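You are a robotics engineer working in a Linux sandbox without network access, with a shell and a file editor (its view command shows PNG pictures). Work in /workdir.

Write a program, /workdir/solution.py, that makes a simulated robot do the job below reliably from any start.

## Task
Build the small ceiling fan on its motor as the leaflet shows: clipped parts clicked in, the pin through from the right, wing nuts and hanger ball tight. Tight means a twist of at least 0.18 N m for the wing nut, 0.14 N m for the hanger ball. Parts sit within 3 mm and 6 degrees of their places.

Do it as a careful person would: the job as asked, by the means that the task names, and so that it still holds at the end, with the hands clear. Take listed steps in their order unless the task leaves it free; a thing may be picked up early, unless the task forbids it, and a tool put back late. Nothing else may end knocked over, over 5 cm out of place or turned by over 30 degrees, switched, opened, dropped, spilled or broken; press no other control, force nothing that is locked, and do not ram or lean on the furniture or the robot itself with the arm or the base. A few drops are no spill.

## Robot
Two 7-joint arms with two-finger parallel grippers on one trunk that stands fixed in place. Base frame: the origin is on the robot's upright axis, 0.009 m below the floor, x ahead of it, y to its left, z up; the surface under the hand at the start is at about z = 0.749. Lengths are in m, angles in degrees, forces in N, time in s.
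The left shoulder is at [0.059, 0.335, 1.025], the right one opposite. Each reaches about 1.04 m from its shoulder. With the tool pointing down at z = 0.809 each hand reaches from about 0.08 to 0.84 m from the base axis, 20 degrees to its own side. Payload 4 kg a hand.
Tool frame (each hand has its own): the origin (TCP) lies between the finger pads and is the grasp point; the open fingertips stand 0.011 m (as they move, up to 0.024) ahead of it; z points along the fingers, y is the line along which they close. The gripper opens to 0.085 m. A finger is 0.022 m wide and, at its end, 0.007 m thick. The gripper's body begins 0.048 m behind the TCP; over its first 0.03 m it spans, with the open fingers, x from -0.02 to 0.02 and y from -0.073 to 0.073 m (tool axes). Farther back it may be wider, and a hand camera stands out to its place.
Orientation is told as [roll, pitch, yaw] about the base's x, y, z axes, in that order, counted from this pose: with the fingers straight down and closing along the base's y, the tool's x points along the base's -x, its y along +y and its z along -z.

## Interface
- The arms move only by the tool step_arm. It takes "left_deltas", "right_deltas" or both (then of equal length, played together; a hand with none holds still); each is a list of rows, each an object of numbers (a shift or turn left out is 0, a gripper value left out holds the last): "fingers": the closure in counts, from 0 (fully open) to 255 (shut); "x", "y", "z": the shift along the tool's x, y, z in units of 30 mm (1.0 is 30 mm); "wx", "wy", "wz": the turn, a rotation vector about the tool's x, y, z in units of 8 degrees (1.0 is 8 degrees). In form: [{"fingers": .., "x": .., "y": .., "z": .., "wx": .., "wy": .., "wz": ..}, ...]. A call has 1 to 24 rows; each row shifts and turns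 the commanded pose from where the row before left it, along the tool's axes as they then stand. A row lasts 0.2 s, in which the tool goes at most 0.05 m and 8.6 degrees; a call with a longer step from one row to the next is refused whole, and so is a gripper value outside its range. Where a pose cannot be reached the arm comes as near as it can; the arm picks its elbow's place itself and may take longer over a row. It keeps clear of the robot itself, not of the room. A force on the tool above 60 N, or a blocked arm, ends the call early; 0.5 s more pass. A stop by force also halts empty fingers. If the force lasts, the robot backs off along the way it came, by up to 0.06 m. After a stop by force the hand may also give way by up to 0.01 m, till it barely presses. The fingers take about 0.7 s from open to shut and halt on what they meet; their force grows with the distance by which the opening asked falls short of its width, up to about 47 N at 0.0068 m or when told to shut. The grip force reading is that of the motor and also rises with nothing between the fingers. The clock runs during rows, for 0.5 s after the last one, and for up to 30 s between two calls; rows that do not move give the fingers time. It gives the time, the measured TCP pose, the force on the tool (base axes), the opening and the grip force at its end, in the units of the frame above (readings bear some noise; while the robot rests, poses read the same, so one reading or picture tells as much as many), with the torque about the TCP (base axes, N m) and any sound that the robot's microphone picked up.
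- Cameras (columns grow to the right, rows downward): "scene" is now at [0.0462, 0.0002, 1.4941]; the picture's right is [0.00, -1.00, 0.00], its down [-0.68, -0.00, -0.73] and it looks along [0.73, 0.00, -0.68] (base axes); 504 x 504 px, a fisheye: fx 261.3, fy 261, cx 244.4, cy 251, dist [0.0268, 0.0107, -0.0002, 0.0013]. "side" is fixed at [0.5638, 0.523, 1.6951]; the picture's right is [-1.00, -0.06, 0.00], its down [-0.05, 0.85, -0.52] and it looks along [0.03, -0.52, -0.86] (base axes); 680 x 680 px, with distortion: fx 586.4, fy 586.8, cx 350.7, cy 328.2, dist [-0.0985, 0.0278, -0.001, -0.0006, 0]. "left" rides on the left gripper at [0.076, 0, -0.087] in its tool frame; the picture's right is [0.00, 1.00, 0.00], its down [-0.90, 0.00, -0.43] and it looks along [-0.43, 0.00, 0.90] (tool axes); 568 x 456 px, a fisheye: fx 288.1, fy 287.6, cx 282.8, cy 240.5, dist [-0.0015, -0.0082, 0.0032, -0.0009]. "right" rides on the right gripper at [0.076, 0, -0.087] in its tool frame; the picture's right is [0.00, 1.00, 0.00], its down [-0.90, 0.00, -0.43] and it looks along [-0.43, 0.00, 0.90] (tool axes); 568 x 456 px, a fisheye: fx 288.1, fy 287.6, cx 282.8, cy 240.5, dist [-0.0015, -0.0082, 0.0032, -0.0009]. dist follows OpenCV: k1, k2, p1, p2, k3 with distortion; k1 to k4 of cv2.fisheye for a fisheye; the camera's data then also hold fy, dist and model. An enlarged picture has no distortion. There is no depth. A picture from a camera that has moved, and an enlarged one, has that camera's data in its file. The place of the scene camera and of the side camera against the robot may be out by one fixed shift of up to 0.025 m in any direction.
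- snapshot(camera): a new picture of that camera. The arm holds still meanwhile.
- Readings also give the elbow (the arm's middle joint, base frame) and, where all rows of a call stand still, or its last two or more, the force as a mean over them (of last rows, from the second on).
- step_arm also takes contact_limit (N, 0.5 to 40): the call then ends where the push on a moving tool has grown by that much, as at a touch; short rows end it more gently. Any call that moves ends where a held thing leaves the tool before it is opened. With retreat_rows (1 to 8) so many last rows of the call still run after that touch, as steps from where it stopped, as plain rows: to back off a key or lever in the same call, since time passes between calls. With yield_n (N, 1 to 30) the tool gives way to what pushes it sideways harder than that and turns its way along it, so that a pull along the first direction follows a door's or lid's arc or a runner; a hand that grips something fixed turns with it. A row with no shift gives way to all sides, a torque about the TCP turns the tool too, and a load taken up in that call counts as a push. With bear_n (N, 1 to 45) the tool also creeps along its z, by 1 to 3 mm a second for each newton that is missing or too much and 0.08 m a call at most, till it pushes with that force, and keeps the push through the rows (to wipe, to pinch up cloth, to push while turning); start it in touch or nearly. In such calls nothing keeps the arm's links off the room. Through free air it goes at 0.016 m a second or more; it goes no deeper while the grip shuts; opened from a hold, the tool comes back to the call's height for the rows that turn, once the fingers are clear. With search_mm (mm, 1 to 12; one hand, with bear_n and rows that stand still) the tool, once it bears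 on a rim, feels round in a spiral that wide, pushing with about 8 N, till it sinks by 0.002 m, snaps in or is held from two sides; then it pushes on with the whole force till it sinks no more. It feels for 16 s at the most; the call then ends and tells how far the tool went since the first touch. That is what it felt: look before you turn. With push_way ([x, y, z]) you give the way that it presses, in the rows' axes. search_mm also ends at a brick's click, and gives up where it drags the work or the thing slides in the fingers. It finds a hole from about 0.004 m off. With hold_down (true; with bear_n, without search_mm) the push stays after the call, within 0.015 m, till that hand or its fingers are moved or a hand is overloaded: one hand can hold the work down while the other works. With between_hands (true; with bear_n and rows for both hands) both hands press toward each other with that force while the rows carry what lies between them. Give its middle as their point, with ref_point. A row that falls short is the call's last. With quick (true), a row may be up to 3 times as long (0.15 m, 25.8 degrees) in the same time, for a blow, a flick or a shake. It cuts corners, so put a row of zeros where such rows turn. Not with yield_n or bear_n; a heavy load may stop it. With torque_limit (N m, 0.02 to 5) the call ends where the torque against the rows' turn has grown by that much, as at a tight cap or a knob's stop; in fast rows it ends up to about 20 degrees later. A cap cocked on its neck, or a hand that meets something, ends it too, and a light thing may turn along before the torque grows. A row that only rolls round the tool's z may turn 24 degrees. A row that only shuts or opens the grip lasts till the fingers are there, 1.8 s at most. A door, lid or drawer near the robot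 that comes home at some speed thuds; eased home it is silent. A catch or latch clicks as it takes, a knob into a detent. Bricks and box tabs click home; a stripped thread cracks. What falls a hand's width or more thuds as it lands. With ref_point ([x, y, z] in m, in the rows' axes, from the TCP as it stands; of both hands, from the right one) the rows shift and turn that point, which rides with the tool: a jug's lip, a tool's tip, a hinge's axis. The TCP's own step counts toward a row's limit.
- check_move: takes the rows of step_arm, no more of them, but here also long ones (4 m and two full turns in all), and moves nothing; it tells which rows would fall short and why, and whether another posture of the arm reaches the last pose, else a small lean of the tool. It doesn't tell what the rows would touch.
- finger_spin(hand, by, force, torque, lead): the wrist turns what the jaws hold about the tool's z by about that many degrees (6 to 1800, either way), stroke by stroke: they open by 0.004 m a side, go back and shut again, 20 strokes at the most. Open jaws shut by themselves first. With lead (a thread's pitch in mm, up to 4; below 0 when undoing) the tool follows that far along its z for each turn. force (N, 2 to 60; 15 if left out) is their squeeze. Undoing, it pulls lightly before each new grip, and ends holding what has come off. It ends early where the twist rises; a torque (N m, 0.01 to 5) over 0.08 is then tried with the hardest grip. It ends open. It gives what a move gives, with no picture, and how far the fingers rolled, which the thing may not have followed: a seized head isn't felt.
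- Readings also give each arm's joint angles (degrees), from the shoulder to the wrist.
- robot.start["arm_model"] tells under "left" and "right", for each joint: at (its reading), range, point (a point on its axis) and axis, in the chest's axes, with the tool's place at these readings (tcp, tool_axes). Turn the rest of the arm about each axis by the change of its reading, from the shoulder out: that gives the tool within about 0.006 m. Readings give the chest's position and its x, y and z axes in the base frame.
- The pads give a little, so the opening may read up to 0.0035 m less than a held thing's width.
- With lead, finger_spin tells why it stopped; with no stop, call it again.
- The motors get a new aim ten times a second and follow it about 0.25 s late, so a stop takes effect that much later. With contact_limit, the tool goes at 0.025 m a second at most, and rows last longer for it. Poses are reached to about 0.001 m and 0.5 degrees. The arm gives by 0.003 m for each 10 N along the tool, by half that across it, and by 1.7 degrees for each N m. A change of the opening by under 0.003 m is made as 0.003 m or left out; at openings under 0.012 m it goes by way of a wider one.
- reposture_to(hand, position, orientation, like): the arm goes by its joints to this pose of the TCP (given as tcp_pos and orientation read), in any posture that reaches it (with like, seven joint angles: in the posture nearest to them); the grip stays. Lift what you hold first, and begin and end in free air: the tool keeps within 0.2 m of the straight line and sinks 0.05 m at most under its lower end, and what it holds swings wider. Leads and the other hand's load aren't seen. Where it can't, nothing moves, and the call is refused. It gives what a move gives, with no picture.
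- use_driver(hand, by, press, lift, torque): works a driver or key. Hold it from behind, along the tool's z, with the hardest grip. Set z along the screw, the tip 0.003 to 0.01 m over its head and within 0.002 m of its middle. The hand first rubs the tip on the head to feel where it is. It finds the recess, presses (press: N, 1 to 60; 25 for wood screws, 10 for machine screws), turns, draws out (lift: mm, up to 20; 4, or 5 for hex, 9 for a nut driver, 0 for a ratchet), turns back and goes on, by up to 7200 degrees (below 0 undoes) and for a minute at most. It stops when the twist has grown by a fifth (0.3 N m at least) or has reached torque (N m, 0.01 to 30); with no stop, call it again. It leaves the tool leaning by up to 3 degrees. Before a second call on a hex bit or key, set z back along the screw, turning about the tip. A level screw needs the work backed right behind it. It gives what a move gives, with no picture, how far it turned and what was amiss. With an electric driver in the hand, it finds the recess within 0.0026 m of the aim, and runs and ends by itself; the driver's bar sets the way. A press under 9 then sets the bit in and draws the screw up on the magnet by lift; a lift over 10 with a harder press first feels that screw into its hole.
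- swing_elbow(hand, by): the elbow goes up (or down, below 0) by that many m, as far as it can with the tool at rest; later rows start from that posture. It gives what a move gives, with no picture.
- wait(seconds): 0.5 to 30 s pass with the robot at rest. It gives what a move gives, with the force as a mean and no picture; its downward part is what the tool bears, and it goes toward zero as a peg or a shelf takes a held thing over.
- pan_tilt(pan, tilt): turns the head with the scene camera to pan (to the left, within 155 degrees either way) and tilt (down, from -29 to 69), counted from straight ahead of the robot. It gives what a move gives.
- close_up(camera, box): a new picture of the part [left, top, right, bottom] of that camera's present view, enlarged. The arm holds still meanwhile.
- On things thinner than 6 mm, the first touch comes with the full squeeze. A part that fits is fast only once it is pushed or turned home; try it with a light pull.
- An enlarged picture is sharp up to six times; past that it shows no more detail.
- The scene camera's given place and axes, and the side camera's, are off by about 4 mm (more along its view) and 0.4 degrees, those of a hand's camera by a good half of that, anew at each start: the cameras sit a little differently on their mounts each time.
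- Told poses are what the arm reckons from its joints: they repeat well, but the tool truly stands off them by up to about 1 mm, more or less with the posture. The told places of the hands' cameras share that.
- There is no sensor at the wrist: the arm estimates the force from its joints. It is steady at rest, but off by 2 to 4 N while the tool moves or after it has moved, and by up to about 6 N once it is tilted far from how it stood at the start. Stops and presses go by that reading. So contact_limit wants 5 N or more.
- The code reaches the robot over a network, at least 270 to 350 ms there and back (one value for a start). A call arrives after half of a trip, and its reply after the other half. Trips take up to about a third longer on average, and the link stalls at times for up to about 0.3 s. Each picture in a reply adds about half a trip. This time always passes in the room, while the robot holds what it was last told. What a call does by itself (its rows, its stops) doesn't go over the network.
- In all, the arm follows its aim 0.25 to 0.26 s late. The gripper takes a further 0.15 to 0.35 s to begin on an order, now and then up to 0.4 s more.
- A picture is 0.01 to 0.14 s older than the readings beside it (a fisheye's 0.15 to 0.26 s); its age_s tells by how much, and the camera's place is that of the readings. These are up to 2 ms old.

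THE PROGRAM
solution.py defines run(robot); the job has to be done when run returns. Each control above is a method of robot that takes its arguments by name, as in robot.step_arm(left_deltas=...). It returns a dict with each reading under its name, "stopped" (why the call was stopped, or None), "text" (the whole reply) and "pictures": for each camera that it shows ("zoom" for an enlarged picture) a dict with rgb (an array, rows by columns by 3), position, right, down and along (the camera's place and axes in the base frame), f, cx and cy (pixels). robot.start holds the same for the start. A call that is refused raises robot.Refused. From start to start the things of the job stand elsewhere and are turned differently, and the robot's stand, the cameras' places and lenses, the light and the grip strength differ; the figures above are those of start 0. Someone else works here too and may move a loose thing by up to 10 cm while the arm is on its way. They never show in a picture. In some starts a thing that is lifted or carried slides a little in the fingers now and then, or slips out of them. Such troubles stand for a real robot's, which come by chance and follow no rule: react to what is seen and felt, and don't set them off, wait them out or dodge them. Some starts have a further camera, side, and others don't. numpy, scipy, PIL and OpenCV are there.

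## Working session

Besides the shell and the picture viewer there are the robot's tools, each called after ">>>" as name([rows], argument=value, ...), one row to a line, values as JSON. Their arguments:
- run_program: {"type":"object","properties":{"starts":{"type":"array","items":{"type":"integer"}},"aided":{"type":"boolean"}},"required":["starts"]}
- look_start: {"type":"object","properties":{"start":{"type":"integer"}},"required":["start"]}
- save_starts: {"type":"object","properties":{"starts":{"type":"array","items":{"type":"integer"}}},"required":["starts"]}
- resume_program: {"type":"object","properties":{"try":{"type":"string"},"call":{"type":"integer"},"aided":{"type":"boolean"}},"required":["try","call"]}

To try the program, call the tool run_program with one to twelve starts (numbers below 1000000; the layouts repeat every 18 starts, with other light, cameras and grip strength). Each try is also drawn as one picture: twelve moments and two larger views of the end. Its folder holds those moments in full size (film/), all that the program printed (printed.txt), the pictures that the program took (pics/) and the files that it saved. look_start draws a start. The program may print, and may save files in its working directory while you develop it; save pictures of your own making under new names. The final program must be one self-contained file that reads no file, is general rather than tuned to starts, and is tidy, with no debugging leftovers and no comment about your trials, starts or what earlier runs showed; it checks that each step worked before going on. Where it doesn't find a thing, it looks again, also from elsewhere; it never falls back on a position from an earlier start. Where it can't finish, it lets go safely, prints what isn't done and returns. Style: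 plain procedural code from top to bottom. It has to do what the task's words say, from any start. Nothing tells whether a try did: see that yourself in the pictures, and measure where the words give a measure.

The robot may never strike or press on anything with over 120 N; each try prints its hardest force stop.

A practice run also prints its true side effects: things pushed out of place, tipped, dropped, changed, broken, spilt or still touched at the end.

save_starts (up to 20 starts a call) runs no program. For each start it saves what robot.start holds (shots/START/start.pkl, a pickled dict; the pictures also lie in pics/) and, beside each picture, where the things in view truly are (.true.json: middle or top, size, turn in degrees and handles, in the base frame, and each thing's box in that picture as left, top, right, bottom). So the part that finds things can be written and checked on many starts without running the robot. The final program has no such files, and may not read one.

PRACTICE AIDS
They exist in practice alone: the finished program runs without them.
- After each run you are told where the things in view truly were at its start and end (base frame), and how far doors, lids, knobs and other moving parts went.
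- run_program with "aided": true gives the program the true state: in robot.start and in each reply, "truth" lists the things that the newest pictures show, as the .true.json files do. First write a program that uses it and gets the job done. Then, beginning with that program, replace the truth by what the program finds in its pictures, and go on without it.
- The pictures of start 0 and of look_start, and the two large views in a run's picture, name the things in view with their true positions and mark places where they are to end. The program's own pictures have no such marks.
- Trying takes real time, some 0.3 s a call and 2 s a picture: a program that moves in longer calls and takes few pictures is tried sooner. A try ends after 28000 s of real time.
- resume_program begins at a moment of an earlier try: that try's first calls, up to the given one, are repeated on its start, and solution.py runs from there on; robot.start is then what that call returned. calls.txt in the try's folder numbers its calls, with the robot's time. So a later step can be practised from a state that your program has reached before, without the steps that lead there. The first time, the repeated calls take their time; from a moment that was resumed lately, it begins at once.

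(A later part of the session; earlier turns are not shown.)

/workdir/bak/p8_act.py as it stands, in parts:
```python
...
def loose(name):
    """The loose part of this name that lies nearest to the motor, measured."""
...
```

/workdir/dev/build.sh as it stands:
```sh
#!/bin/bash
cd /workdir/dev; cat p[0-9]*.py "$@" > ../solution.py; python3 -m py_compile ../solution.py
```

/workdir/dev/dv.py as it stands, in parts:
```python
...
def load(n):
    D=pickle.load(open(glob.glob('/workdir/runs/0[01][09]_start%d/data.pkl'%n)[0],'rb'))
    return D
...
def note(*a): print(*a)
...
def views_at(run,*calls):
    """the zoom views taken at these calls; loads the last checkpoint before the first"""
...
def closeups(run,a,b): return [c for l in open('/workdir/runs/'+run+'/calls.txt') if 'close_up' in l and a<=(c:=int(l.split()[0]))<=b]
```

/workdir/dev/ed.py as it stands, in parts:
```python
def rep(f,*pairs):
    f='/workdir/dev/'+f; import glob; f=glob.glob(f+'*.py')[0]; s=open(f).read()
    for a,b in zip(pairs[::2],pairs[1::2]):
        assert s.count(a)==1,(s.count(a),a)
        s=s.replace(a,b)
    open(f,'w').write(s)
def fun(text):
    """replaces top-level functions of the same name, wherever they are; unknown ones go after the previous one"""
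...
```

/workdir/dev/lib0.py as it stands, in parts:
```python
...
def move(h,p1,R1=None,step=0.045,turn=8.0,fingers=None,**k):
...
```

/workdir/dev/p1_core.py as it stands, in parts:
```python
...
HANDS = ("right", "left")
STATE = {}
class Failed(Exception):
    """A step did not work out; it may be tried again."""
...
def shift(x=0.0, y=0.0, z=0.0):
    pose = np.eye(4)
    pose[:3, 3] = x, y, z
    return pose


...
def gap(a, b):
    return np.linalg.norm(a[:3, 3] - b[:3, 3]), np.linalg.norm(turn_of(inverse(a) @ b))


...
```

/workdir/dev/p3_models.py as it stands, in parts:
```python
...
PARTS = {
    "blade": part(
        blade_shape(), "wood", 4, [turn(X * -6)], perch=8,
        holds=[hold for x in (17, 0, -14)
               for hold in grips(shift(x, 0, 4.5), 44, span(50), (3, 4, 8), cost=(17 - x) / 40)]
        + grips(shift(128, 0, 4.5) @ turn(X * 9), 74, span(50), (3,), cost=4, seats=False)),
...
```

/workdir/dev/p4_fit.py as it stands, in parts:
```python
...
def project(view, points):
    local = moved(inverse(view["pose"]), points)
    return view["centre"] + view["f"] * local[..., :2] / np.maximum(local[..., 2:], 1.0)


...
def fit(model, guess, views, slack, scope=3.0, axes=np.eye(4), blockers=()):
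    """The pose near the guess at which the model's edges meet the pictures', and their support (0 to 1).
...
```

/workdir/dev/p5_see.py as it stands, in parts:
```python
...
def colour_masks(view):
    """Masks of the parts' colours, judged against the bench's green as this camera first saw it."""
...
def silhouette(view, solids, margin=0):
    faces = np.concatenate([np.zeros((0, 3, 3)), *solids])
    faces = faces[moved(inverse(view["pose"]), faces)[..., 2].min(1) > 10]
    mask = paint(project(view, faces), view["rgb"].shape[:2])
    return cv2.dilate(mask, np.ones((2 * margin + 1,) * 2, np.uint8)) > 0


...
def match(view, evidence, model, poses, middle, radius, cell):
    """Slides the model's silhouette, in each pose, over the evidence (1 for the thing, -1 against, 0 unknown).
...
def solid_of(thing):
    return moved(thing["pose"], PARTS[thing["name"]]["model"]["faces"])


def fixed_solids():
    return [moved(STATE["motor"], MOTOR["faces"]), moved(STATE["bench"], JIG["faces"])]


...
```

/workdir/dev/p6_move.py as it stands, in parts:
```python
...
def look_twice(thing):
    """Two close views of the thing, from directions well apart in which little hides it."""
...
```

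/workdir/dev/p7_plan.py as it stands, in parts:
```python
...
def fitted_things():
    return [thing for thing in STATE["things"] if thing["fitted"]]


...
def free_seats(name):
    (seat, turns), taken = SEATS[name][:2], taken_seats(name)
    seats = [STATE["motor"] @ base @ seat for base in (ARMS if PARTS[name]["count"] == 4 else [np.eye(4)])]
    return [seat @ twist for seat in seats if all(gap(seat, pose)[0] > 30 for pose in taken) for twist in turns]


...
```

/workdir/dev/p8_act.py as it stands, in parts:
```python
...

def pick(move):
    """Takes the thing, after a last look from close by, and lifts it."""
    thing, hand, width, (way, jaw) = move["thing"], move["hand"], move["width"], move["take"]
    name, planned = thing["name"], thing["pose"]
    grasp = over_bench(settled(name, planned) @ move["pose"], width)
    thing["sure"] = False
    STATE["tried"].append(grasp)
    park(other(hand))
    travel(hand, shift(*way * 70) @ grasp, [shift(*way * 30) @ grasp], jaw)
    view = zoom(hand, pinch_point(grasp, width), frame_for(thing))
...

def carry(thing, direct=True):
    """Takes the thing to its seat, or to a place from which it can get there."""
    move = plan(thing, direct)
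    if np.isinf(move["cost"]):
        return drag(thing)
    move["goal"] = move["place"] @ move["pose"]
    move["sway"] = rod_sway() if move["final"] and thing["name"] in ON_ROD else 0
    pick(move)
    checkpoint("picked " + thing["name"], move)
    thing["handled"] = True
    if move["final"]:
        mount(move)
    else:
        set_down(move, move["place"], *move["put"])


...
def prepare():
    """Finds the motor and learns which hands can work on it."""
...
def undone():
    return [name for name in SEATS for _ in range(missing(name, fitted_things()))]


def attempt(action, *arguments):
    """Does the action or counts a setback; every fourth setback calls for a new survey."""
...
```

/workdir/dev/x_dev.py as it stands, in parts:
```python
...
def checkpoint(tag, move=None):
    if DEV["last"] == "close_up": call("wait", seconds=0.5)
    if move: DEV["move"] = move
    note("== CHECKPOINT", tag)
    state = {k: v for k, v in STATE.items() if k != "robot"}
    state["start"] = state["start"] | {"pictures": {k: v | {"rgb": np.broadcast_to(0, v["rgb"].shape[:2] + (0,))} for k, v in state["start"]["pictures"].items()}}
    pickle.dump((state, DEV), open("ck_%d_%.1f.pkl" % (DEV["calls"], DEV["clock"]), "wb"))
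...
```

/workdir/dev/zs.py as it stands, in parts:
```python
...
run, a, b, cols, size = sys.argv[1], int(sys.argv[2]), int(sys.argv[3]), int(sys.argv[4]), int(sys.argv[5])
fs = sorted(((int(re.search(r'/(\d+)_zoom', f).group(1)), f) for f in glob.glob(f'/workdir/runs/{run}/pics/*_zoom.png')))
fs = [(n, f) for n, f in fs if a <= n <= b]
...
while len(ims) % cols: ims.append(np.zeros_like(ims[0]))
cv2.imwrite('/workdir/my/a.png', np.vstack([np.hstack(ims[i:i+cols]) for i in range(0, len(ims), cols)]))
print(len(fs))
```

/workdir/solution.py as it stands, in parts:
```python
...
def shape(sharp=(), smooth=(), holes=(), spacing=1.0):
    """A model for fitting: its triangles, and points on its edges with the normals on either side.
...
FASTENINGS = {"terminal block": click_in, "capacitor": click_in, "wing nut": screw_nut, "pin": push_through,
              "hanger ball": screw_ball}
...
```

```bash
cd /workdir && ./P <<'EOF'
from ed import *
rep('p8', '''def carry(thing, direct=True):''', '''def check_clamp(seat):
    """Makes sure that the clamp under a wing nut's seat is still in place; else it and its blade count as loose."""
    below = {thing["name"]: thing for thing in fitted_things() if gap(thing["pose"], seat)[0] < 30}
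    place, views = below["clamp"]["pose"], look_twice(below["clamp"])
    pose, support = fit(PARTS["clamp"]["model"], place, views, (2, 2, 2, 3, 3, 3), blockers=fixed_solids())
    note("check clamp", support, gap(pose, place))
    if support < 0.3 or gap(pose, place)[0] > 4:
        for thing in below.values():
            thing.update(fitted=False, sure=False)
        raise Failed("a clamp has come off its seat")


def carry(thing, direct=True):''',
'''    pick(move)
    checkpoint("picked''', '''    if move["final"] and thing["name"] == "wing nut":
        check_clamp(move["place"])
    pick(move)
    checkpoint("picked''')
EOF
cat > /tmp/t.py <<'EOF'
from dv import *
import re
from multiprocessing import Pool
def one(d):
    run=d.split('/')[-1]; out=[]
    for l in open(d+'/log.txt'):
        m=re.match(r'(\d+) t\d+ inspect wing nut True',l)
        if m:
            c=int(m.group(1)); cs=closeups(run,c-12,c)[-2:]
            V=views_at(run,*cs)
            for v in V: v['gripper']=[]
            cl=[t for t in STATE['things'] if t['name']=='clamp']
            t=min(cl,key=lambda t:np.linalg.norm(project(V[0],t['pose'][:3,3])-284))
            pose,s=fit(PARTS['clamp']['model'],t['pose'],V,(2,2,2,3,3,3),blockers=fixed_solids())
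            out.append('%.2f/%.1f'%(s,gap(pose,t['pose'])[0]))
    return run+' '+' '.join(out)
with Pool(4) as p:
    for r in p.map(one,sorted(glob.glob('/workdir/runs/0[34][07]_*'))): print(r)
EOF
./P < /tmp/t.py
```

```text
multiprocessing.pool.RemoteTraceback: 
"""
Traceback (most recent call last):
  File "<stdin>", line 6, in one
FileNotFoundError: [Errno 2] No such file or directory: '/workdir/runs/047_start404814/log.txt'
"""

The above exception was the direct cause of the following exception:

Traceback (most recent call last):
  File "<stdin>", line 18, in <module>
FileNotFoundError: [Errno 2] No such file or directory: '/workdir/runs/047_start404814/log.txt'
```

```bash
cd /workdir && sed -i "s#glob.glob('/workdir/runs/0\[34\]\[07\]_\*')#glob.glob('/workdir/runs/037_*')+glob.glob('/workdir/runs/040_*')#" /tmp/t.py && ./P < /tmp/t.py
```

```text
037_start18 0.42/1.0 0.47/0.9 0.42/1.4 0.39/2.0 0.31/1.6
037_start19 0.38/1.6 0.35/0.9 0.26/4.3 0.26/1.2
037_start20 0.52/0.6 0.34/2.6 0.33/0.7 0.33/2.6
037_start21 0.41/1.9 0.33/3.0 0.49/1.6 0.57/0.7
037_start22 0.56/0.8 0.53/1.1 0.32/3.8 0.33/3.1 0.55/1.1
037_start23 0.41/0.5 0.42/0.8 0.31/1.0 0.35/1.0 0.37/3.8
037_start24 0.46/1.0 0.32/0.9 0.28/0.8 0.50/0.9 0.37/1.1
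037_start25 0.55/0.8 0.52/0.7 0.51/0.6 0.31/4.0 0.27/4.3
037_start26 0.45/0.7 0.56/1.0 0.46/3.1 0.47/3.1 0.48/2.7
037_start27 0.53/0.2 0.37/0.9 0.38/1.9 0.23/2.1 0.46/0.6
037_start28 0.48/1.9 0.43/1.7 0.41/1.4 0.40/1.7 0.46/1.4 0.50/0.3
037_start29 0.57/1.0 0.47/0.4 0.35/3.4 0.33/2.6 0.25/3.0
040_start100 0.46/0.8 0.31/0.8 0.33/1.5 0.43/0.5
040_start103 0.46/0.8 0.24/1.4 0.25/4.0 0.41/0.8
040_start104 
040_start106 0.45/1.3 0.33/0.7 0.38/1.3 0.44/1.3
040_start114 0.50/1.5 0.41/2.8 0.31/2.3 0.46/0.3
040_start116 0.48/1.8 0.54/1.8 0.36/1.6 0.20/3.1
040_start123457 0.55/0.8 0.56/1.2 0.28/3.9 0.55/1.3 0.57/1.3
040_start45683 0.50/1.1 0.48/1.4 0.58/0.8 0.33/2.6 0.41/1.4
040_start678914 0.44/0.9 0.44/1.4 0.48/1.4 0.27/1.8 0.28/0.8 0.27/0.8
040_start789125 0.53/0.8 0.44/1.0 0.40/2.0 0.39/1.8 0.44/0.9 0.59/1.3
040_start89021 0.43/0.7 0.51/0.9 0.47/1.5 0.28/1.1 0.30/4.0
040_start912347 0.48/0.9 0.42/1.7 0.31/0.7 0.38/2.9
```

```bash
cd /workdir && cat > /tmp/t.py <<'EOF'
from dv import *
import re
from multiprocessing import Pool
def one(d):
    run=d.split('/')[-1]; out=[]
    for l in open(d+'/log.txt'):
        m=re.match(r'(\d+) t\d+ inspect wing nut True',l)
        if m:
            c=int(m.group(1)); cs=closeups(run,c-12,c)[-2:]
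            V=views_at(run,*cs); R=[]
            cl=[t for t in STATE['things'] if t['name']=='clamp']
            t=min(cl,key=lambda t:np.linalg.norm(project(V[0],t['pose'][:3,3])-284))
            nut=min((x for x in STATE['things'] if x['name']=='wing nut'),key=lambda x:gap(x['pose'],t['pose'])[0])
            for h in HANDS:
                W=[v|{'pose':v['told']@STATE['correction'][h],'gripper':[]} for v in V]
                pose,s=fit(PARTS['clamp']['model'],t['pose'],W,(2,2,2,3,3,3),blockers=fixed_solids()+[solid_of(nut)])
                sh=[colour_masks(v)['blue'][silhouette(v,[solid_of(t)])&~silhouette(v,[solid_of(nut)],3)].mean() for v in W]
                R.append((s,gap(pose,t['pose'])[0],max(sh)))
            out.append('%.2f/%.1f/%.2f'%max(R))
    return run+' '+' '.join(out)
with Pool(4) as p:
    for r in p.map(one,sorted(glob.glob('/workdir/runs/037_*')+glob.glob('/workdir/runs/040_*'))): print(r)
EOF
./P < /tmp/t.py
```

```text
037_start18 0.44/1.0/0.91 0.50/0.9/0.91 0.57/1.3/0.89 0.54/2.2/0.79 0.58/1.7/0.74
037_start19 0.30/1.0/0.86 0.36/0.9/0.92 0.39/0.7/0.93 0.28/2.8/0.77
037_start20 0.56/0.6/0.90 0.54/0.8/0.92 0.50/0.9/0.85 0.62/0.8/0.86
037_start21 0.42/1.9/0.82 0.47/3.2/0.78 0.51/1.6/0.84 0.60/0.7/0.93
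037_start22 0.58/0.8/0.89 0.54/1.1/0.86 0.60/0.7/0.88 0.59/0.8/0.91 0.56/1.1/0.88
037_start23 0.43/0.5/0.94 0.43/0.8/0.92 0.50/0.5/0.91 0.49/0.6/0.92 0.55/0.9/0.93
037_start24 0.48/1.0/0.94 0.47/0.6/0.92 0.45/0.7/0.92 0.53/0.9/0.89 0.48/0.8/0.92
037_start25 0.57/0.8/0.91 0.55/0.7/0.90 0.51/0.5/0.89 0.45/1.3/0.89 0.59/1.1/0.86
037_start26 0.46/0.7/0.90 0.59/1.0/0.90 0.40/2.4/0.76 0.50/0.4/0.94 0.52/0.1/0.90
037_start27 0.54/0.2/0.93 0.39/0.9/0.87 0.42/1.1/0.94 0.37/1.7/0.87 0.47/0.6/0.87
037_start28 0.51/1.9/0.88 0.53/1.5/0.85 0.43/1.4/0.86 0.43/1.7/0.92 0.49/1.4/0.90 0.52/0.3/0.90
037_start29 0.59/1.0/0.88 0.48/0.4/0.88 0.57/1.2/0.80 0.58/0.8/0.87 0.49/1.4/0.83
040_start100 0.47/0.8/0.93 0.33/0.8/0.92 0.34/1.5/0.84 0.44/0.5/0.89
040_start103 0.49/0.8/0.87 0.57/2.2/0.77 0.57/1.4/0.86 0.42/0.8/0.89
040_start104 
040_start106 0.47/1.3/0.90 0.36/0.7/0.88 0.45/1.0/0.90 0.46/1.2/0.93
040_start114 0.51/1.5/0.85 0.52/0.6/0.92 0.46/1.3/0.84 0.47/0.3/0.90
040_start116 0.50/1.8/0.84 0.55/1.8/0.83 0.51/1.3/0.86 0.53/1.6/0.84
040_start123457 0.56/0.8/0.87 0.60/1.2/0.87 0.61/1.2/0.89 0.56/1.3/0.88 0.59/1.3/0.88
040_start45683 0.51/1.1/0.89 0.50/1.4/0.85 0.61/0.8/0.93 0.49/1.0/0.94 0.57/1.5/0.89
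040_start678914 0.46/0.9/0.92 0.46/1.5/0.87 0.50/1.4/0.82 0.46/0.8/0.84 0.50/0.9/0.94 0.38/0.6/0.86
040_start789125 0.57/0.8/0.93 0.45/1.0/0.88 0.51/1.7/0.89 0.53/1.2/0.90 0.52/1.9/0.87 0.60/1.0/0.92
040_start89021 0.44/0.7/0.87 0.52/0.9/0.86 0.48/1.5/0.80 0.53/1.1/0.88 0.52/0.3/0.91
040_start912347 0.49/0.9/0.88 0.43/1.7/0.84 0.61/0.3/0.88 0.58/1.4/0.89
```

```bash
cd /workdir && ./P <<'EOF'
from ed import *
fun('''def check_clamp(seat):
    """Makes sure that the clamp and the blade under a wing nut's seat are still there; else both count as loose."""
    below, shares = {thing["name"]: thing for thing in fitted_things() if gap(thing["pose"], seat)[0] < 30}, []
    for view in look_twice(below["clamp"]):
        clamp, blade = (silhouette(view, [solid_of(below[name])]) for name in ("clamp", "blade"))
        masks = colour_masks(view)
        shares.append([masks["blue"][clamp].mean(), masks["wood"][blade & ~clamp].mean()])
    note("check clamp", shares)
    if np.max(shares, 0).min() < 0.45:
        for thing in below.values():
            thing.update(fitted=False, sure=False)
        raise Failed("a clamp has come off its seat")
''')
EOF
cat > /tmp/t.py <<'EOF'
from dv import *
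import re
from multiprocessing import Pool
def one(d):
    run=d.split('/')[-1]; out=[]
    for l in open(d+'/log.txt'):
        m=re.match(r'(\d+) t\d+ inspect wing nut True',l)
        if m:
            c=int(m.group(1)); cs=closeups(run,c-12,c)[-2:]
            V=views_at(run,*cs); R=[]
            cl=[t for t in STATE['things'] if t['name']=='clamp']
            t=min(cl,key=lambda t:np.linalg.norm(project(V[0],t['pose'][:3,3])-284))
            nut,bl=(min((x for x in STATE['things'] if x['name']==n),key=lambda x:gap(x['pose'],t['pose'])[0]) for n in ('wing nut','blade'))
            for v in V:
                m=colour_masks(v); a=silhouette(v,[solid_of(bl)])&~silhouette(v,[solid_of(t),solid_of(nut)])
                R.append((m['wood'][a].mean(),(m['wood']|m['orange'])[a].mean()))
            out.append('%.2f/%.2f'%tuple(np.max(R,0)))
    return run+' '+' '.join(out)
with Pool(4) as p:
    for r in p.map(one,sorted(glob.glob('/workdir/runs/037_*')+glob.glob('/workdir/runs/040_*')+glob.glob('/workdir/runs/032_*'))): print(r)
EOF
./P < /tmp/t.py
```

```text
032_start11 0.94/0.94 0.93/0.93 0.95/0.95 0.95/0.95
032_start12 0.97/0.97 0.95/0.95 0.93/0.93 0.94/0.94 0.96/0.96 0.94/0.94
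032_start13 0.98/0.98 0.94/0.94 0.93/0.93 0.89/0.89 0.94/0.94 0.95/0.95
032_start14 0.94/0.94 0.94/0.94 0.96/0.96 0.97/0.97 0.91/0.91 0.94/0.94 0.92/0.92 0.95/0.95 0.97/0.97 0.91/0.91 0.95/0.95
032_start15 0.94/0.94 0.97/0.97 0.94/0.94 0.94/0.94
032_start16 0.92/0.92 0.96/0.96 0.93/0.93 0.95/0.95 0.96/0.96 0.97/0.97 0.95/0.95 0.93/0.93
032_start17 0.91/0.91 0.93/0.93 0.93/0.93 0.95/0.95 0.95/0.95 0.91/0.91
032_start3 0.98/0.98 0.94/0.94 0.93/0.93 0.89/0.89 0.96/0.96
032_start6 0.97/0.97 0.93/0.93 0.92/0.92 0.87/0.87 0.94/0.94
032_start7 0.94/0.94 0.93/0.93 0.92/0.92 0.92/0.92
032_start8 0.93/0.93 0.91/0.91 0.95/0.95 0.95/0.95
032_start9 0.92/0.92 0.96/0.96 0.92/0.92 0.86/0.86 0.93/0.93
037_start18 0.95/0.95 0.95/0.95 0.93/0.93 0.90/0.90 0.83/0.83
037_start19 0.95/0.95 0.97/0.97 0.93/0.93 0.90/0.90
037_start20 0.96/0.96 0.94/0.94 0.94/0.94 0.95/0.95
037_start21 0.88/0.88 0.92/0.92 0.92/0.92 0.95/0.95
037_start22 0.95/0.95 0.92/0.92 0.94/0.94 0.94/0.94 0.91/0.91
037_start23 0.96/0.96 0.97/0.97 0.96/0.96 0.94/0.94 0.91/0.91
037_start24 0.96/0.96 0.97/0.97 0.96/0.96 0.93/0.93 0.94/0.94
037_start25 0.95/0.95 0.95/0.95 0.98/0.98 0.92/0.92 0.86/0.86
037_start26 0.93/0.93 0.95/0.95 0.94/0.94 0.96/0.96 0.95/0.95
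037_start27 0.99/0.99 0.94/0.94 0.93/0.93 0.88/0.88 0.95/0.95
037_start28 0.92/0.92 0.91/0.91 0.94/0.94 0.94/0.94 0.94/0.94 0.96/0.96
037_start29 0.93/0.93 0.97/0.97 0.93/0.93 0.90/0.90 0.88/0.88
040_start100 0.93/0.93 0.96/0.96 0.93/0.93 0.93/0.93
040_start103 0.95/0.95 0.93/0.93 0.89/0.89 0.93/0.93
040_start104 
040_start106 0.93/0.93 0.94/0.94 0.93/0.93 0.94/0.94
040_start114 0.90/0.90 0.95/0.95 0.84/0.84 0.94/0.94
040_start116 0.94/0.94 0.89/0.89 0.93/0.93 0.92/0.92
040_start123457 0.95/0.95 0.92/0.92 0.85/0.85 0.90/0.90 0.90/0.90
040_start45683 0.97/0.97 0.93/0.93 0.93/0.93 0.93/0.93 0.92/0.92
040_start678914 0.95/0.95 0.93/0.93 0.91/0.91 0.91/0.91 0.93/0.93 0.90/0.90
040_start789125 0.97/0.97 0.95/0.95 0.94/0.94 0.95/0.95 0.94/0.94 0.94/0.94
040_start89021 0.96/0.96 0.93/0.93 0.91/0.91 0.92/0.92 0.90/0.90
040_start912347 0.94/0.94 0.91/0.91 0.95/0.95 0.92/0.92
```

```bash
cd /workdir && cat > dev/e10.py <<'EOF'

def run(robot):
    start = pickle.load(open(sorted(glob.glob('/workdir/shots/404814/start.pkl'))[0], 'rb'))
    STATE.update(robot=robot, start=start, reading=robot.start, things=[], load=None, hands=[], heard="",
                 failures=0, tried=[], surveyed=False, greens={}, correction={hand: np.eye(4) for hand in HANDS},
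                 random=np.random.default_rng(0))
    try:
        prepare()
        for name in ["terminal block", "capacitor"] + ["blade"] * 4 + ["clamp"] * 4 + ["wing nut"]:
            seat = min(free_seats(name), key=lambda s: gap(s, shift(609, 100, 800))[0])
            STATE["things"].append(dict(name=name, pose=seat, merit=1, sure=True, handled=True, fast=name in FASTENINGS, fitted=True))
        for _ in range(45):
            if STATE["failures"] > 3 or "wing nut" not in undone(): break
            attempt(advance, undone()[0]); checkpoint("step")
    except BaseException:
        note(traceback.format_exc())
EOF
dev/build.sh x_dev.py e10.py
```

```text
(no output)
```

>>> save_starts(starts=[404814])

```text
shots/404814: start.pkl, pics/000_scene.true.json, pics/000_right.true.json, pics/000_left.true.json, pics/000_side.true.json
```

>>> resume_program(try="043_start404814", call=871, aided=true)

```text
start 404814: the program ran to its end; ended at 3126 s after 811 calls; force stops 0; side effects: none; picture: runs/062_start404814/film.png
truly, at the start (base frame, m): small blade middle [0.498, 0.401, 0.748], turned -92.0 degrees; blade clamp middle [0.766, -0.208, 0.756], turned -10.0 degrees; small blade middle [0.717, 0.412, 0.757], turned -81.0 degrees; blade clamp middle [0.762, -0.27, 0.756], turned -4.0 degrees; small blade middle [0.639, 0.198, 0.745], turned 176.0 degrees; blade clamp middle [0.762, -0.323, 0.756], turned -5.0 degrees; small blade middle [0.856, 0.218, 0.748], turned 73.0 degrees; blade clamp middle [0.754, -0.388, 0.756], turned -6.0 degrees; short downrod middle [0.611, -0.207, 0.807], turned -94.0 degrees; clevis pin middle [0.592, -0.165, 0.745], turned -175.0 degrees; yoke cover middle [0.484, -0.19, 0.767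], turned -107.0 degrees; ceiling canopy middle [0.474, -0.308, 0.756], turned -91.0 degrees; wing nut middle [0.683, -0.131, 0.746], turned 57.0 degrees; wing nut middle [0.79, -0.154, 0.746], turned 76.0 degrees; wing nut middle [0.683, -0.343, 0.748], turned -33.0 degrees; wing nut middle [0.688, -0.398, 0.746], turned 29.0 degrees
truly, at the end (base frame, m): small blade middle [0.764, -0.083, 0.794], turned -50.0 degrees; blade clamp middle [0.72, -0.031, 0.8], turned 130.0 degrees; small blade middle [0.546, -0.066, 0.794], turned -140.0 degrees; blade clamp middle [0.598, -0.021, 0.8], turned 40.0 degrees; small blade middle [0.565, 0.153, 0.794], turned 129.0 degrees; blade clamp middle [0.608, 0.1, 0.8], turned -50.0 degrees; small blade middle [0.783, 0.133, 0.794], turned 39.0 degrees; blade clamp middle [0.729, 0.09, 0.8], turned 39.0 degrees; short downrod middle [0.611, -0.207, 0.807], turned -94.0 degrees; clevis pin middle [0.592, -0.165, 0.745], turned -175.0 degrees; yoke cover middle [0.492, 0.038, 0.767], turned -152.0 degrees; ceiling canopy middle [0.474, -0.308, 0.756], turned -91.0 degrees; wing nut middle [0.72, -0.031, 0.812], turned 34.0 degrees; wing nut middle [0.608, 0.1, 0.812], turned 129.0 degrees; wing nut middle [0.729, 0.09, 0.812], turned 51.0 degrees; motor capacitor middle [0.69, 0.032, 0.803], turned -93.0 degrees
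Setback: a clamp has come off its seat.
Setback: the wing nut has slipped out.
```

```bash
cd /workdir; python3 dev/final.py; wc -l solution.py; ./Q 062 404814 | cut -c1-170 | head -120
```

```text
unused globals []
long [] lines 1999
1999 solution.py
90 short (5.36 0.29) [-48.4 18.3 23.2 86.1 -7.4 77. 6.7] (546.84 0.00 76.34 -0.00)
115 stock 0 False () MISSING ()
124 inspect nut False 0.73 0.47 [-0.19 1.42 -1.93] low 0.74 tilt 91.24
130 pick nut right lean 10.00 support 0.42 shift [0.62 -0.4 -0.03]
133 shut [-0.73 -0.02 0.02] [1.1 -1.2 -0.7] 31.10 31 39.1
136 load nut 0.35 0.48 [0.24 0.58 0.37] [-0.61 1.23 0.37] w 31.10 5
136 rolled True 0.48 [0.24 0.58 0.37] [-0.61 1.23 0.37]
141 load nut 0.48 0.46 [-0.14 0.13 0.04] [-0.14 -0.15 -0.07] w 31.10 0
146 let go nut 0.22 (0.44 0.20) inf
146 err!!! left nut [1.14 3.15 2.39] tilt 20/0
156 inspect nut False 0.70 0.48 [-1.7 -3.3 -2.57] low -0.34 tilt 1.31
165 check clamp ((0.00 0.87) (0.03 0.94))
165 FAILED advance (nut) a clamp has come off its seat
174 inspect blade True 0.73 0.73 [-7.42 -3.72 -0.56] low 22.54 tilt 21.98
183 pick blade left lean 21.33 support 0.65 shift [0.55 -0.32 0.29]
188 shut [0.44 -0.56 0.27] [0. 2.6 -1.6] 44.10 44 38.6
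191 load blade 0.35 0.63 [-0.14 -0.5 0.49] [0.17 -0.14 -0.28] w 44.10 0
196 load blade 0.63 0.59 [0.18 -0.09 -0.04] [0.15 -0.08 -0. ] w 44.10 0
204 let go blade 0.71 (0.27 0.43) 0.74
205 FITTED blade [0.06 -0.58 0.74] 0.46 failures 1
214 TUMBLED 0.05 0.36 (41.34 142.42)
214 inspect clamp True 0.05 0.36 [-10.39 37.11 -11.31] low 24.53 tilt 86.69
214 err!!! insb clamp [14.68 -6.6 -14.05] tilt 87/90
223 TUMBLED 0.33 0.40 (21.16 179.88)
223 inspect clamp False 0.33 0.40 [-13.21 4.34 14.68] low 52.95 tilt 89.75
223 err!!! insb clamp [1.47 -2.26 0.62] tilt 90/90
232 inspect clamp False 0.54 0.51 [-1.67 -0. 1.25] low 54.16 tilt 89.69
232 err!!! insb clamp [-0.2 -2.26 1.87] tilt 90/90
242 pick clamp right lean 13.00 support 0.41 shift [0.21 -0.1 -0.13]
242 err!!! pick clamp [-0. -2.37 1.76] tilt 89/90
247 shut [-0.41 -0. 0.43] [1.5 -1.4 1.2] 48.60 50 38.5
250 load clamp 0.35 0.55 [0.05 0.39 -0.69] [-0.12 -0.33 -0.09] w 48.60 0
256 load clamp 0.55 0.69 [0.01 0.2 -0.38] [0.11 0.07 -0.05] w 48.60 0
261 let go clamp 0.68 (0.85 0.24) inf
266 pick clamp right lean 64.35 support 0.70 shift [-0.65 -0.67 -0.14]
269 shut [-0.16 0.02 0.08] [1.4 -0.8 2.1] 49.30 50 38.6
272 load clamp 0.35 0.72 [-0.6 0.69 -0.36] [0.09 0.19 -0.11] w 49.30 0
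277 load clamp 0.72 0.66 [-0.3 -0.06 0.08] [0.05 -0.1 -0.04] w 49.30 0
282 let go clamp 0.70 (1.87 0.80) inf
288 pick clamp right lean 15.00 support 0.64 shift [-0.6 1.01 -0.24]
292 shut [0.82 -0.8 0.09] [2. -0.2 -0.9] 49.30 50 38.4
295 load clamp 0.35 0.71 [0.18 0.03 -0.26] [-0.07 -0.26 -0.05] w 49.30 0
300 load clamp 0.71 0.64 [-0.41 -0.07 0.13] [-0.07 0.31 0.02] w 49.30 0
308 let go clamp 0.71 (0.63 0.37) 0.22
309 FITTED clamp [-0.7 0.58 0.22] 0.39 failures 0
318 check clamp ((0.92 0.98) (0.88 0.83))
323 pick nut right lean 10.00 support 0.47 shift [0.19 0.08 -0.01]
327 shut [-0.28 0.15 0.39] [-0.9 -1.8 1.2] 31.10 31 38.4
330 load nut 0.35 0.54 [-0.28 0.33 0.04] [-0.5 1.03 -0.09] w 31.10 0
335 load nut 0.54 0.55 [0.11 0.12 -0.05] [-0.13 0.33 -0.17] w 31.10 0
343 let go nut 0.48 (0.19 0.19) 5.49
408 confirm row 9 (right hand): TORQUE [717.6 -33.2 838.6] [0.1 -3. 0.4] [0.66 0.01 0.46] w14.7
409 STOPPED step_arm row 1 (right hand): the held thing left the tool
410 confirm row 8 (right hand): TORQUE [717.4 -33.2 838.2] [-0.6 -1.8 -0.5] [0.37 -0.21 0.21] w14.7
421 inspect nut True 0.53 0.60 [-0.61 0.65 0.05] low 63.86 tilt 0.76
422 FITTED nut [-1.01 -0.07 0.05] 0.76 failures 0
430 inspect nut False 0.64 0.44 [0.28 0.52 0.17] low 0.80 tilt 0.99
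439 check clamp ((0.85 0.93) (0.81 0.87))
444 pick nut right lean 10.00 support 0.49 shift [0.42 0.27 -0.03]
447 shut [-0.37 0.04 -0.31] [-1.2 -0.7 2.5] 31.10 31 38.7
450 load nut 0.35 0.55 [-0.32 -0.27 0.2 ] [-0.27 1.03 -0.5 ] w 31.10 0
455 load nut 0.55 0.53 [-0.13 0.03 -0. ] [-0.09 0.02 -0.05] w 31.10 0
463 let go nut 0.44 (0.33 0.43) 5.09
519 STOPPED step_arm row 1 (right hand): the held thing left the tool
520 confirm row 10 (right hand): TORQUE [598.9 -20.7 836.7] [0. -1.1 0.1] [0.42 -0.08 0.36] w15.0
521 STOPPED step_arm row 1 (right hand): the held thing left the tool
522 confirm row 9 (right hand): TORQUE [599.7 -19. 836.3] [-0.3 -0.5 1.3] [0.38 -0.29 0.47] w15.7
533 inspect nut True 0.46 0.53 [-0.53 0.93 1.28] low 64.99 tilt 1.65
534 FITTED nut [0.97 -0.5 1.29] 1.65 failures 0
542 inspect nut False 0.79 0.47 [-0.26 0.37 0.66] low 0.79 tilt 92.69
548 pick nut right lean 20.00 support 0.38 shift [0.3 -0.1 -0.02]
552 shut [-0.26 -0.49 0.62] [0.2 -2.5 -0.3] 31.10 31 38.6
555 load nut 0.35 0.51 [-0.05 -0.01 -0.1 ] [-0.13 1.19 0.78] w 31.10 5
555 rolled True 0.51 [-0.05 -0.01 -0.1 ] [-0.13 1.19 0.78]
558 STOPPED step_arm row 5 (right hand): the held thing left the tool
558 FAILED advance (nut) the nut has slipped out
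625 stock 0 False () MISSING ()
634 inspect nut False 0.50 0.41 [0.68 0.55 0.01] low -0.23 tilt 118.35
640 pick nut right lean 3.00 support 0.44 shift [-0.16 0.2 0.01]
643 shut [0.27 0.5 0.03] [-0.1 -2.6 1. ] 31.10 31 38.8
646 load nut 0.35 0.50 [0.32 0.12 0.28] [-0.18 -0.1 0.56] w 31.10 0
651 load nut 0.50 0.53 [-0.03 0.27 -0.14] [-0. 0.08 -0. ] w 31.10 0
656 let go nut 0.44 (0.53 0.34) inf
661 pick nut right lean 57.00 support 0.49 shift [0.15 0.04 -0.02]
667 shut [0.39 0.22 -0.15] [-0.3 -1.7 1.8] 31.10 31 38.0
670 load nut 0.35 0.53 [-0.28 -0.09 -0.05] [-0.07 1.09 0.05] w 31.10 0
676 load nut 0.53 0.51 [-0.13 -0.01 0.22] [0.14 0.49 -0.2 ] w 31.10 0
681 let go nut 0.25 (2.12 0.09) inf
681 err!!! left nut [-1.16 2.45 0. ] tilt 20/0
691 inspect nut False 0.70 0.52 [0.39 -2.52 -1.1 ] low 0.58 tilt 0.80
703 check clamp ((0.90 0.95) (0.87 0.95))
708 pick nut right lean 20.00 support 0.50 shift [0.18 -0.07 -0. ]
711 shut [0.29 -0.41 0.94] [-1.4 -2.6 3. ] 31.10 31 39.0
714 load nut 0.35 0.56 [-0.23 -0.17 0. ] [-0.28 0.9 -0.08] w 31.10 0
719 load nut 0.56 0.50 [-0.14 -0.14 0.01] [0.12 0.58 -0.08] w 31.10 0
727 let go nut 0.46 (0.21 0.50) 4.83
730 short (5.80 0.43) [-55.4 20. 28.7 85.9 -9.8 76.6 9.8] (546.84 0.00 76.34 -0.00)
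796 STOPPED step_arm row 1 (left hand): the held thing left the tool
797 confirm row 7 (left hand): TORQUE [730.8 91.4 838. ] [4.2 -0.4 -2. ] [0.16 0.5 0.74] w16.1
798 STOPPED step_arm row 1 (left hand): the held thing left the tool
799 confirm row 7 (left hand): TORQUE [732.4 92.3 838.6] [3.9 0.4 -1.2] [0.01 0.29 0.57] w15.7
810 inspect nut True 0.32 0.38 [-0.21 0.36 1.48] low 65.34 tilt 0.36
811 FITTED nut [0.43 -0.18 1.48] 0.36 failures 1
```

View /workdir/runs/062_start404814/film.png

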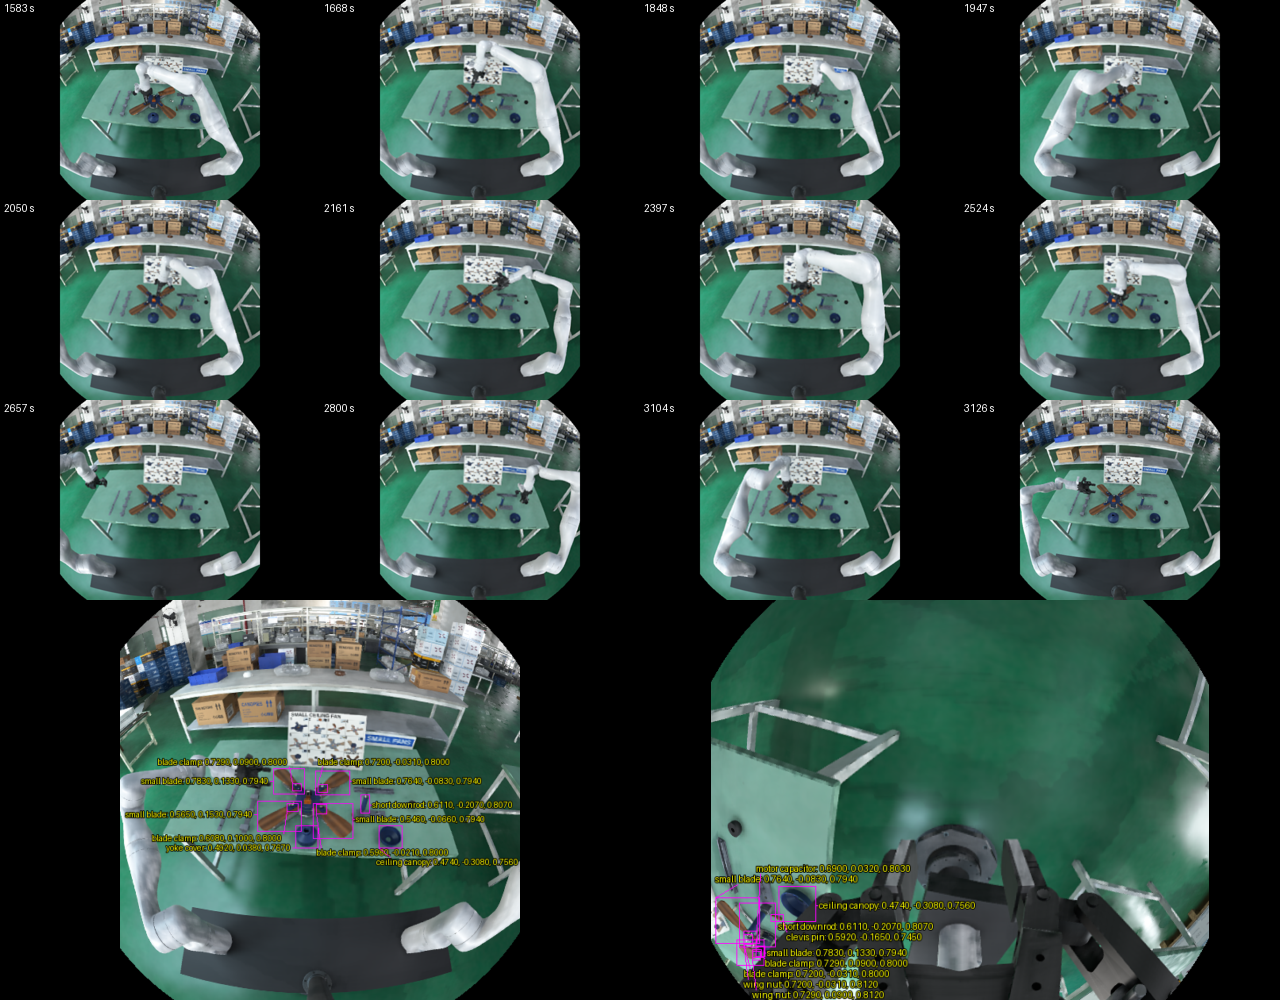

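```bash
cd /workdir && mkdir -p bak/063 && cp solution.py dev/p*.py bak/063/ && cat > dev/ends.py <<'EOF'
import sys, glob, re, cv2, numpy as np
ims=[]
for d in sorted(glob.glob(f'/workdir/runs/{sys.argv[1]}_*')):
    fs=sorted(glob.glob(d+'/pics/*_zoom.png'), key=lambda f:int(re.search(r'/(\d+)_zoom',f).group(1)))
    film=cv2.imread(sorted(glob.glob(d+'/film/*.png'))[-1]); h,w=film.shape[:2]
    row=[cv2.resize(film[130:290,240:400],(260,260),interpolation=cv2.INTER_CUBIC)]+[cv2.resize(cv2.imread(f),(260,260),interpolation=cv2.INTER_AREA) for f in fs[-1:]]
    cv2.putText(row[0],d.split('start')[-1],(3,16),0,.55,(0,255,255),2); ims.append(np.hstack(row))
while len(ims)%3: ims.append(ims[0]*0)
cv2.imwrite('/workdir/my/a.png',np.vstack([np.hstack(ims[i:i+3]) for i in range(0,len(ims),3)]))
EOF
python3 dev/ends.py 043; diff bak/044/solution.py solution.py
```

```text
1881a1882,1894
> def check_clamp(seat):
>     """Makes sure that the clamp and the blade under a wing nut's seat are still there; else both count as loose."""
>     below, shares = {thing["name"]: thing for thing in fitted_things() if gap(thing["pose"], seat)[0] < 30}, []
>     for view in look_twice(below["clamp"]):
>         clamp, blade = (silhouette(view, [solid_of(below[name])]) for name in ("clamp", "blade"))
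>         masks = colour_masks(view)
>         shares.append([masks["blue"][clamp].mean(), masks["wood"][blade & ~clamp].mean()])
>     if np.max(shares, 0).min() < 0.45:
>         for thing in below.values():
>             thing.update(fitted=False, sure=False)
>         raise Failed("a clamp has come off its seat")
> 
> 
1888a1902,1903
>     if move["final"] and thing["name"] == "wing nut":
>         check_clamp(move["place"])
```

View /workdir/my/a.png

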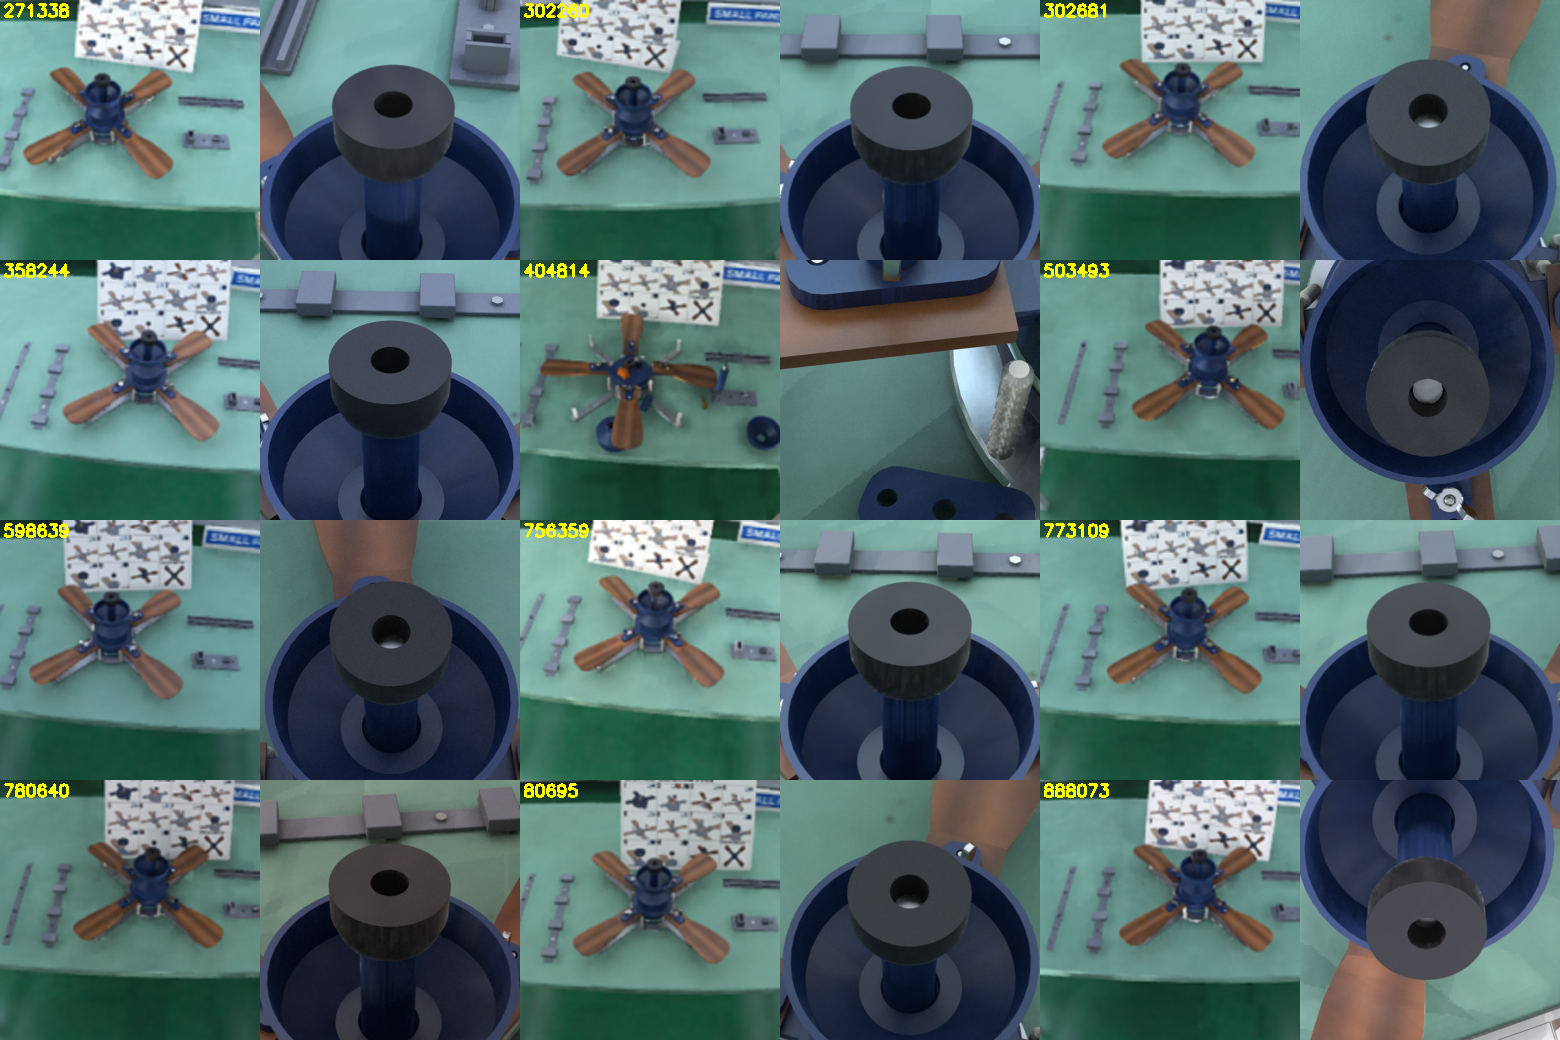

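```bash
cd /workdir && python3 -c "
import random
r=random.SystemRandom(); print([r.randrange(1000,1000000) for _ in range(18)])"
```

```text
[399176, 287189, 255004, 376181, 343831, 904693, 971764, 330683, 878108, 452439, 54576, 420804, 43342, 623658, 984639, 120129, 835231, 607435]
```

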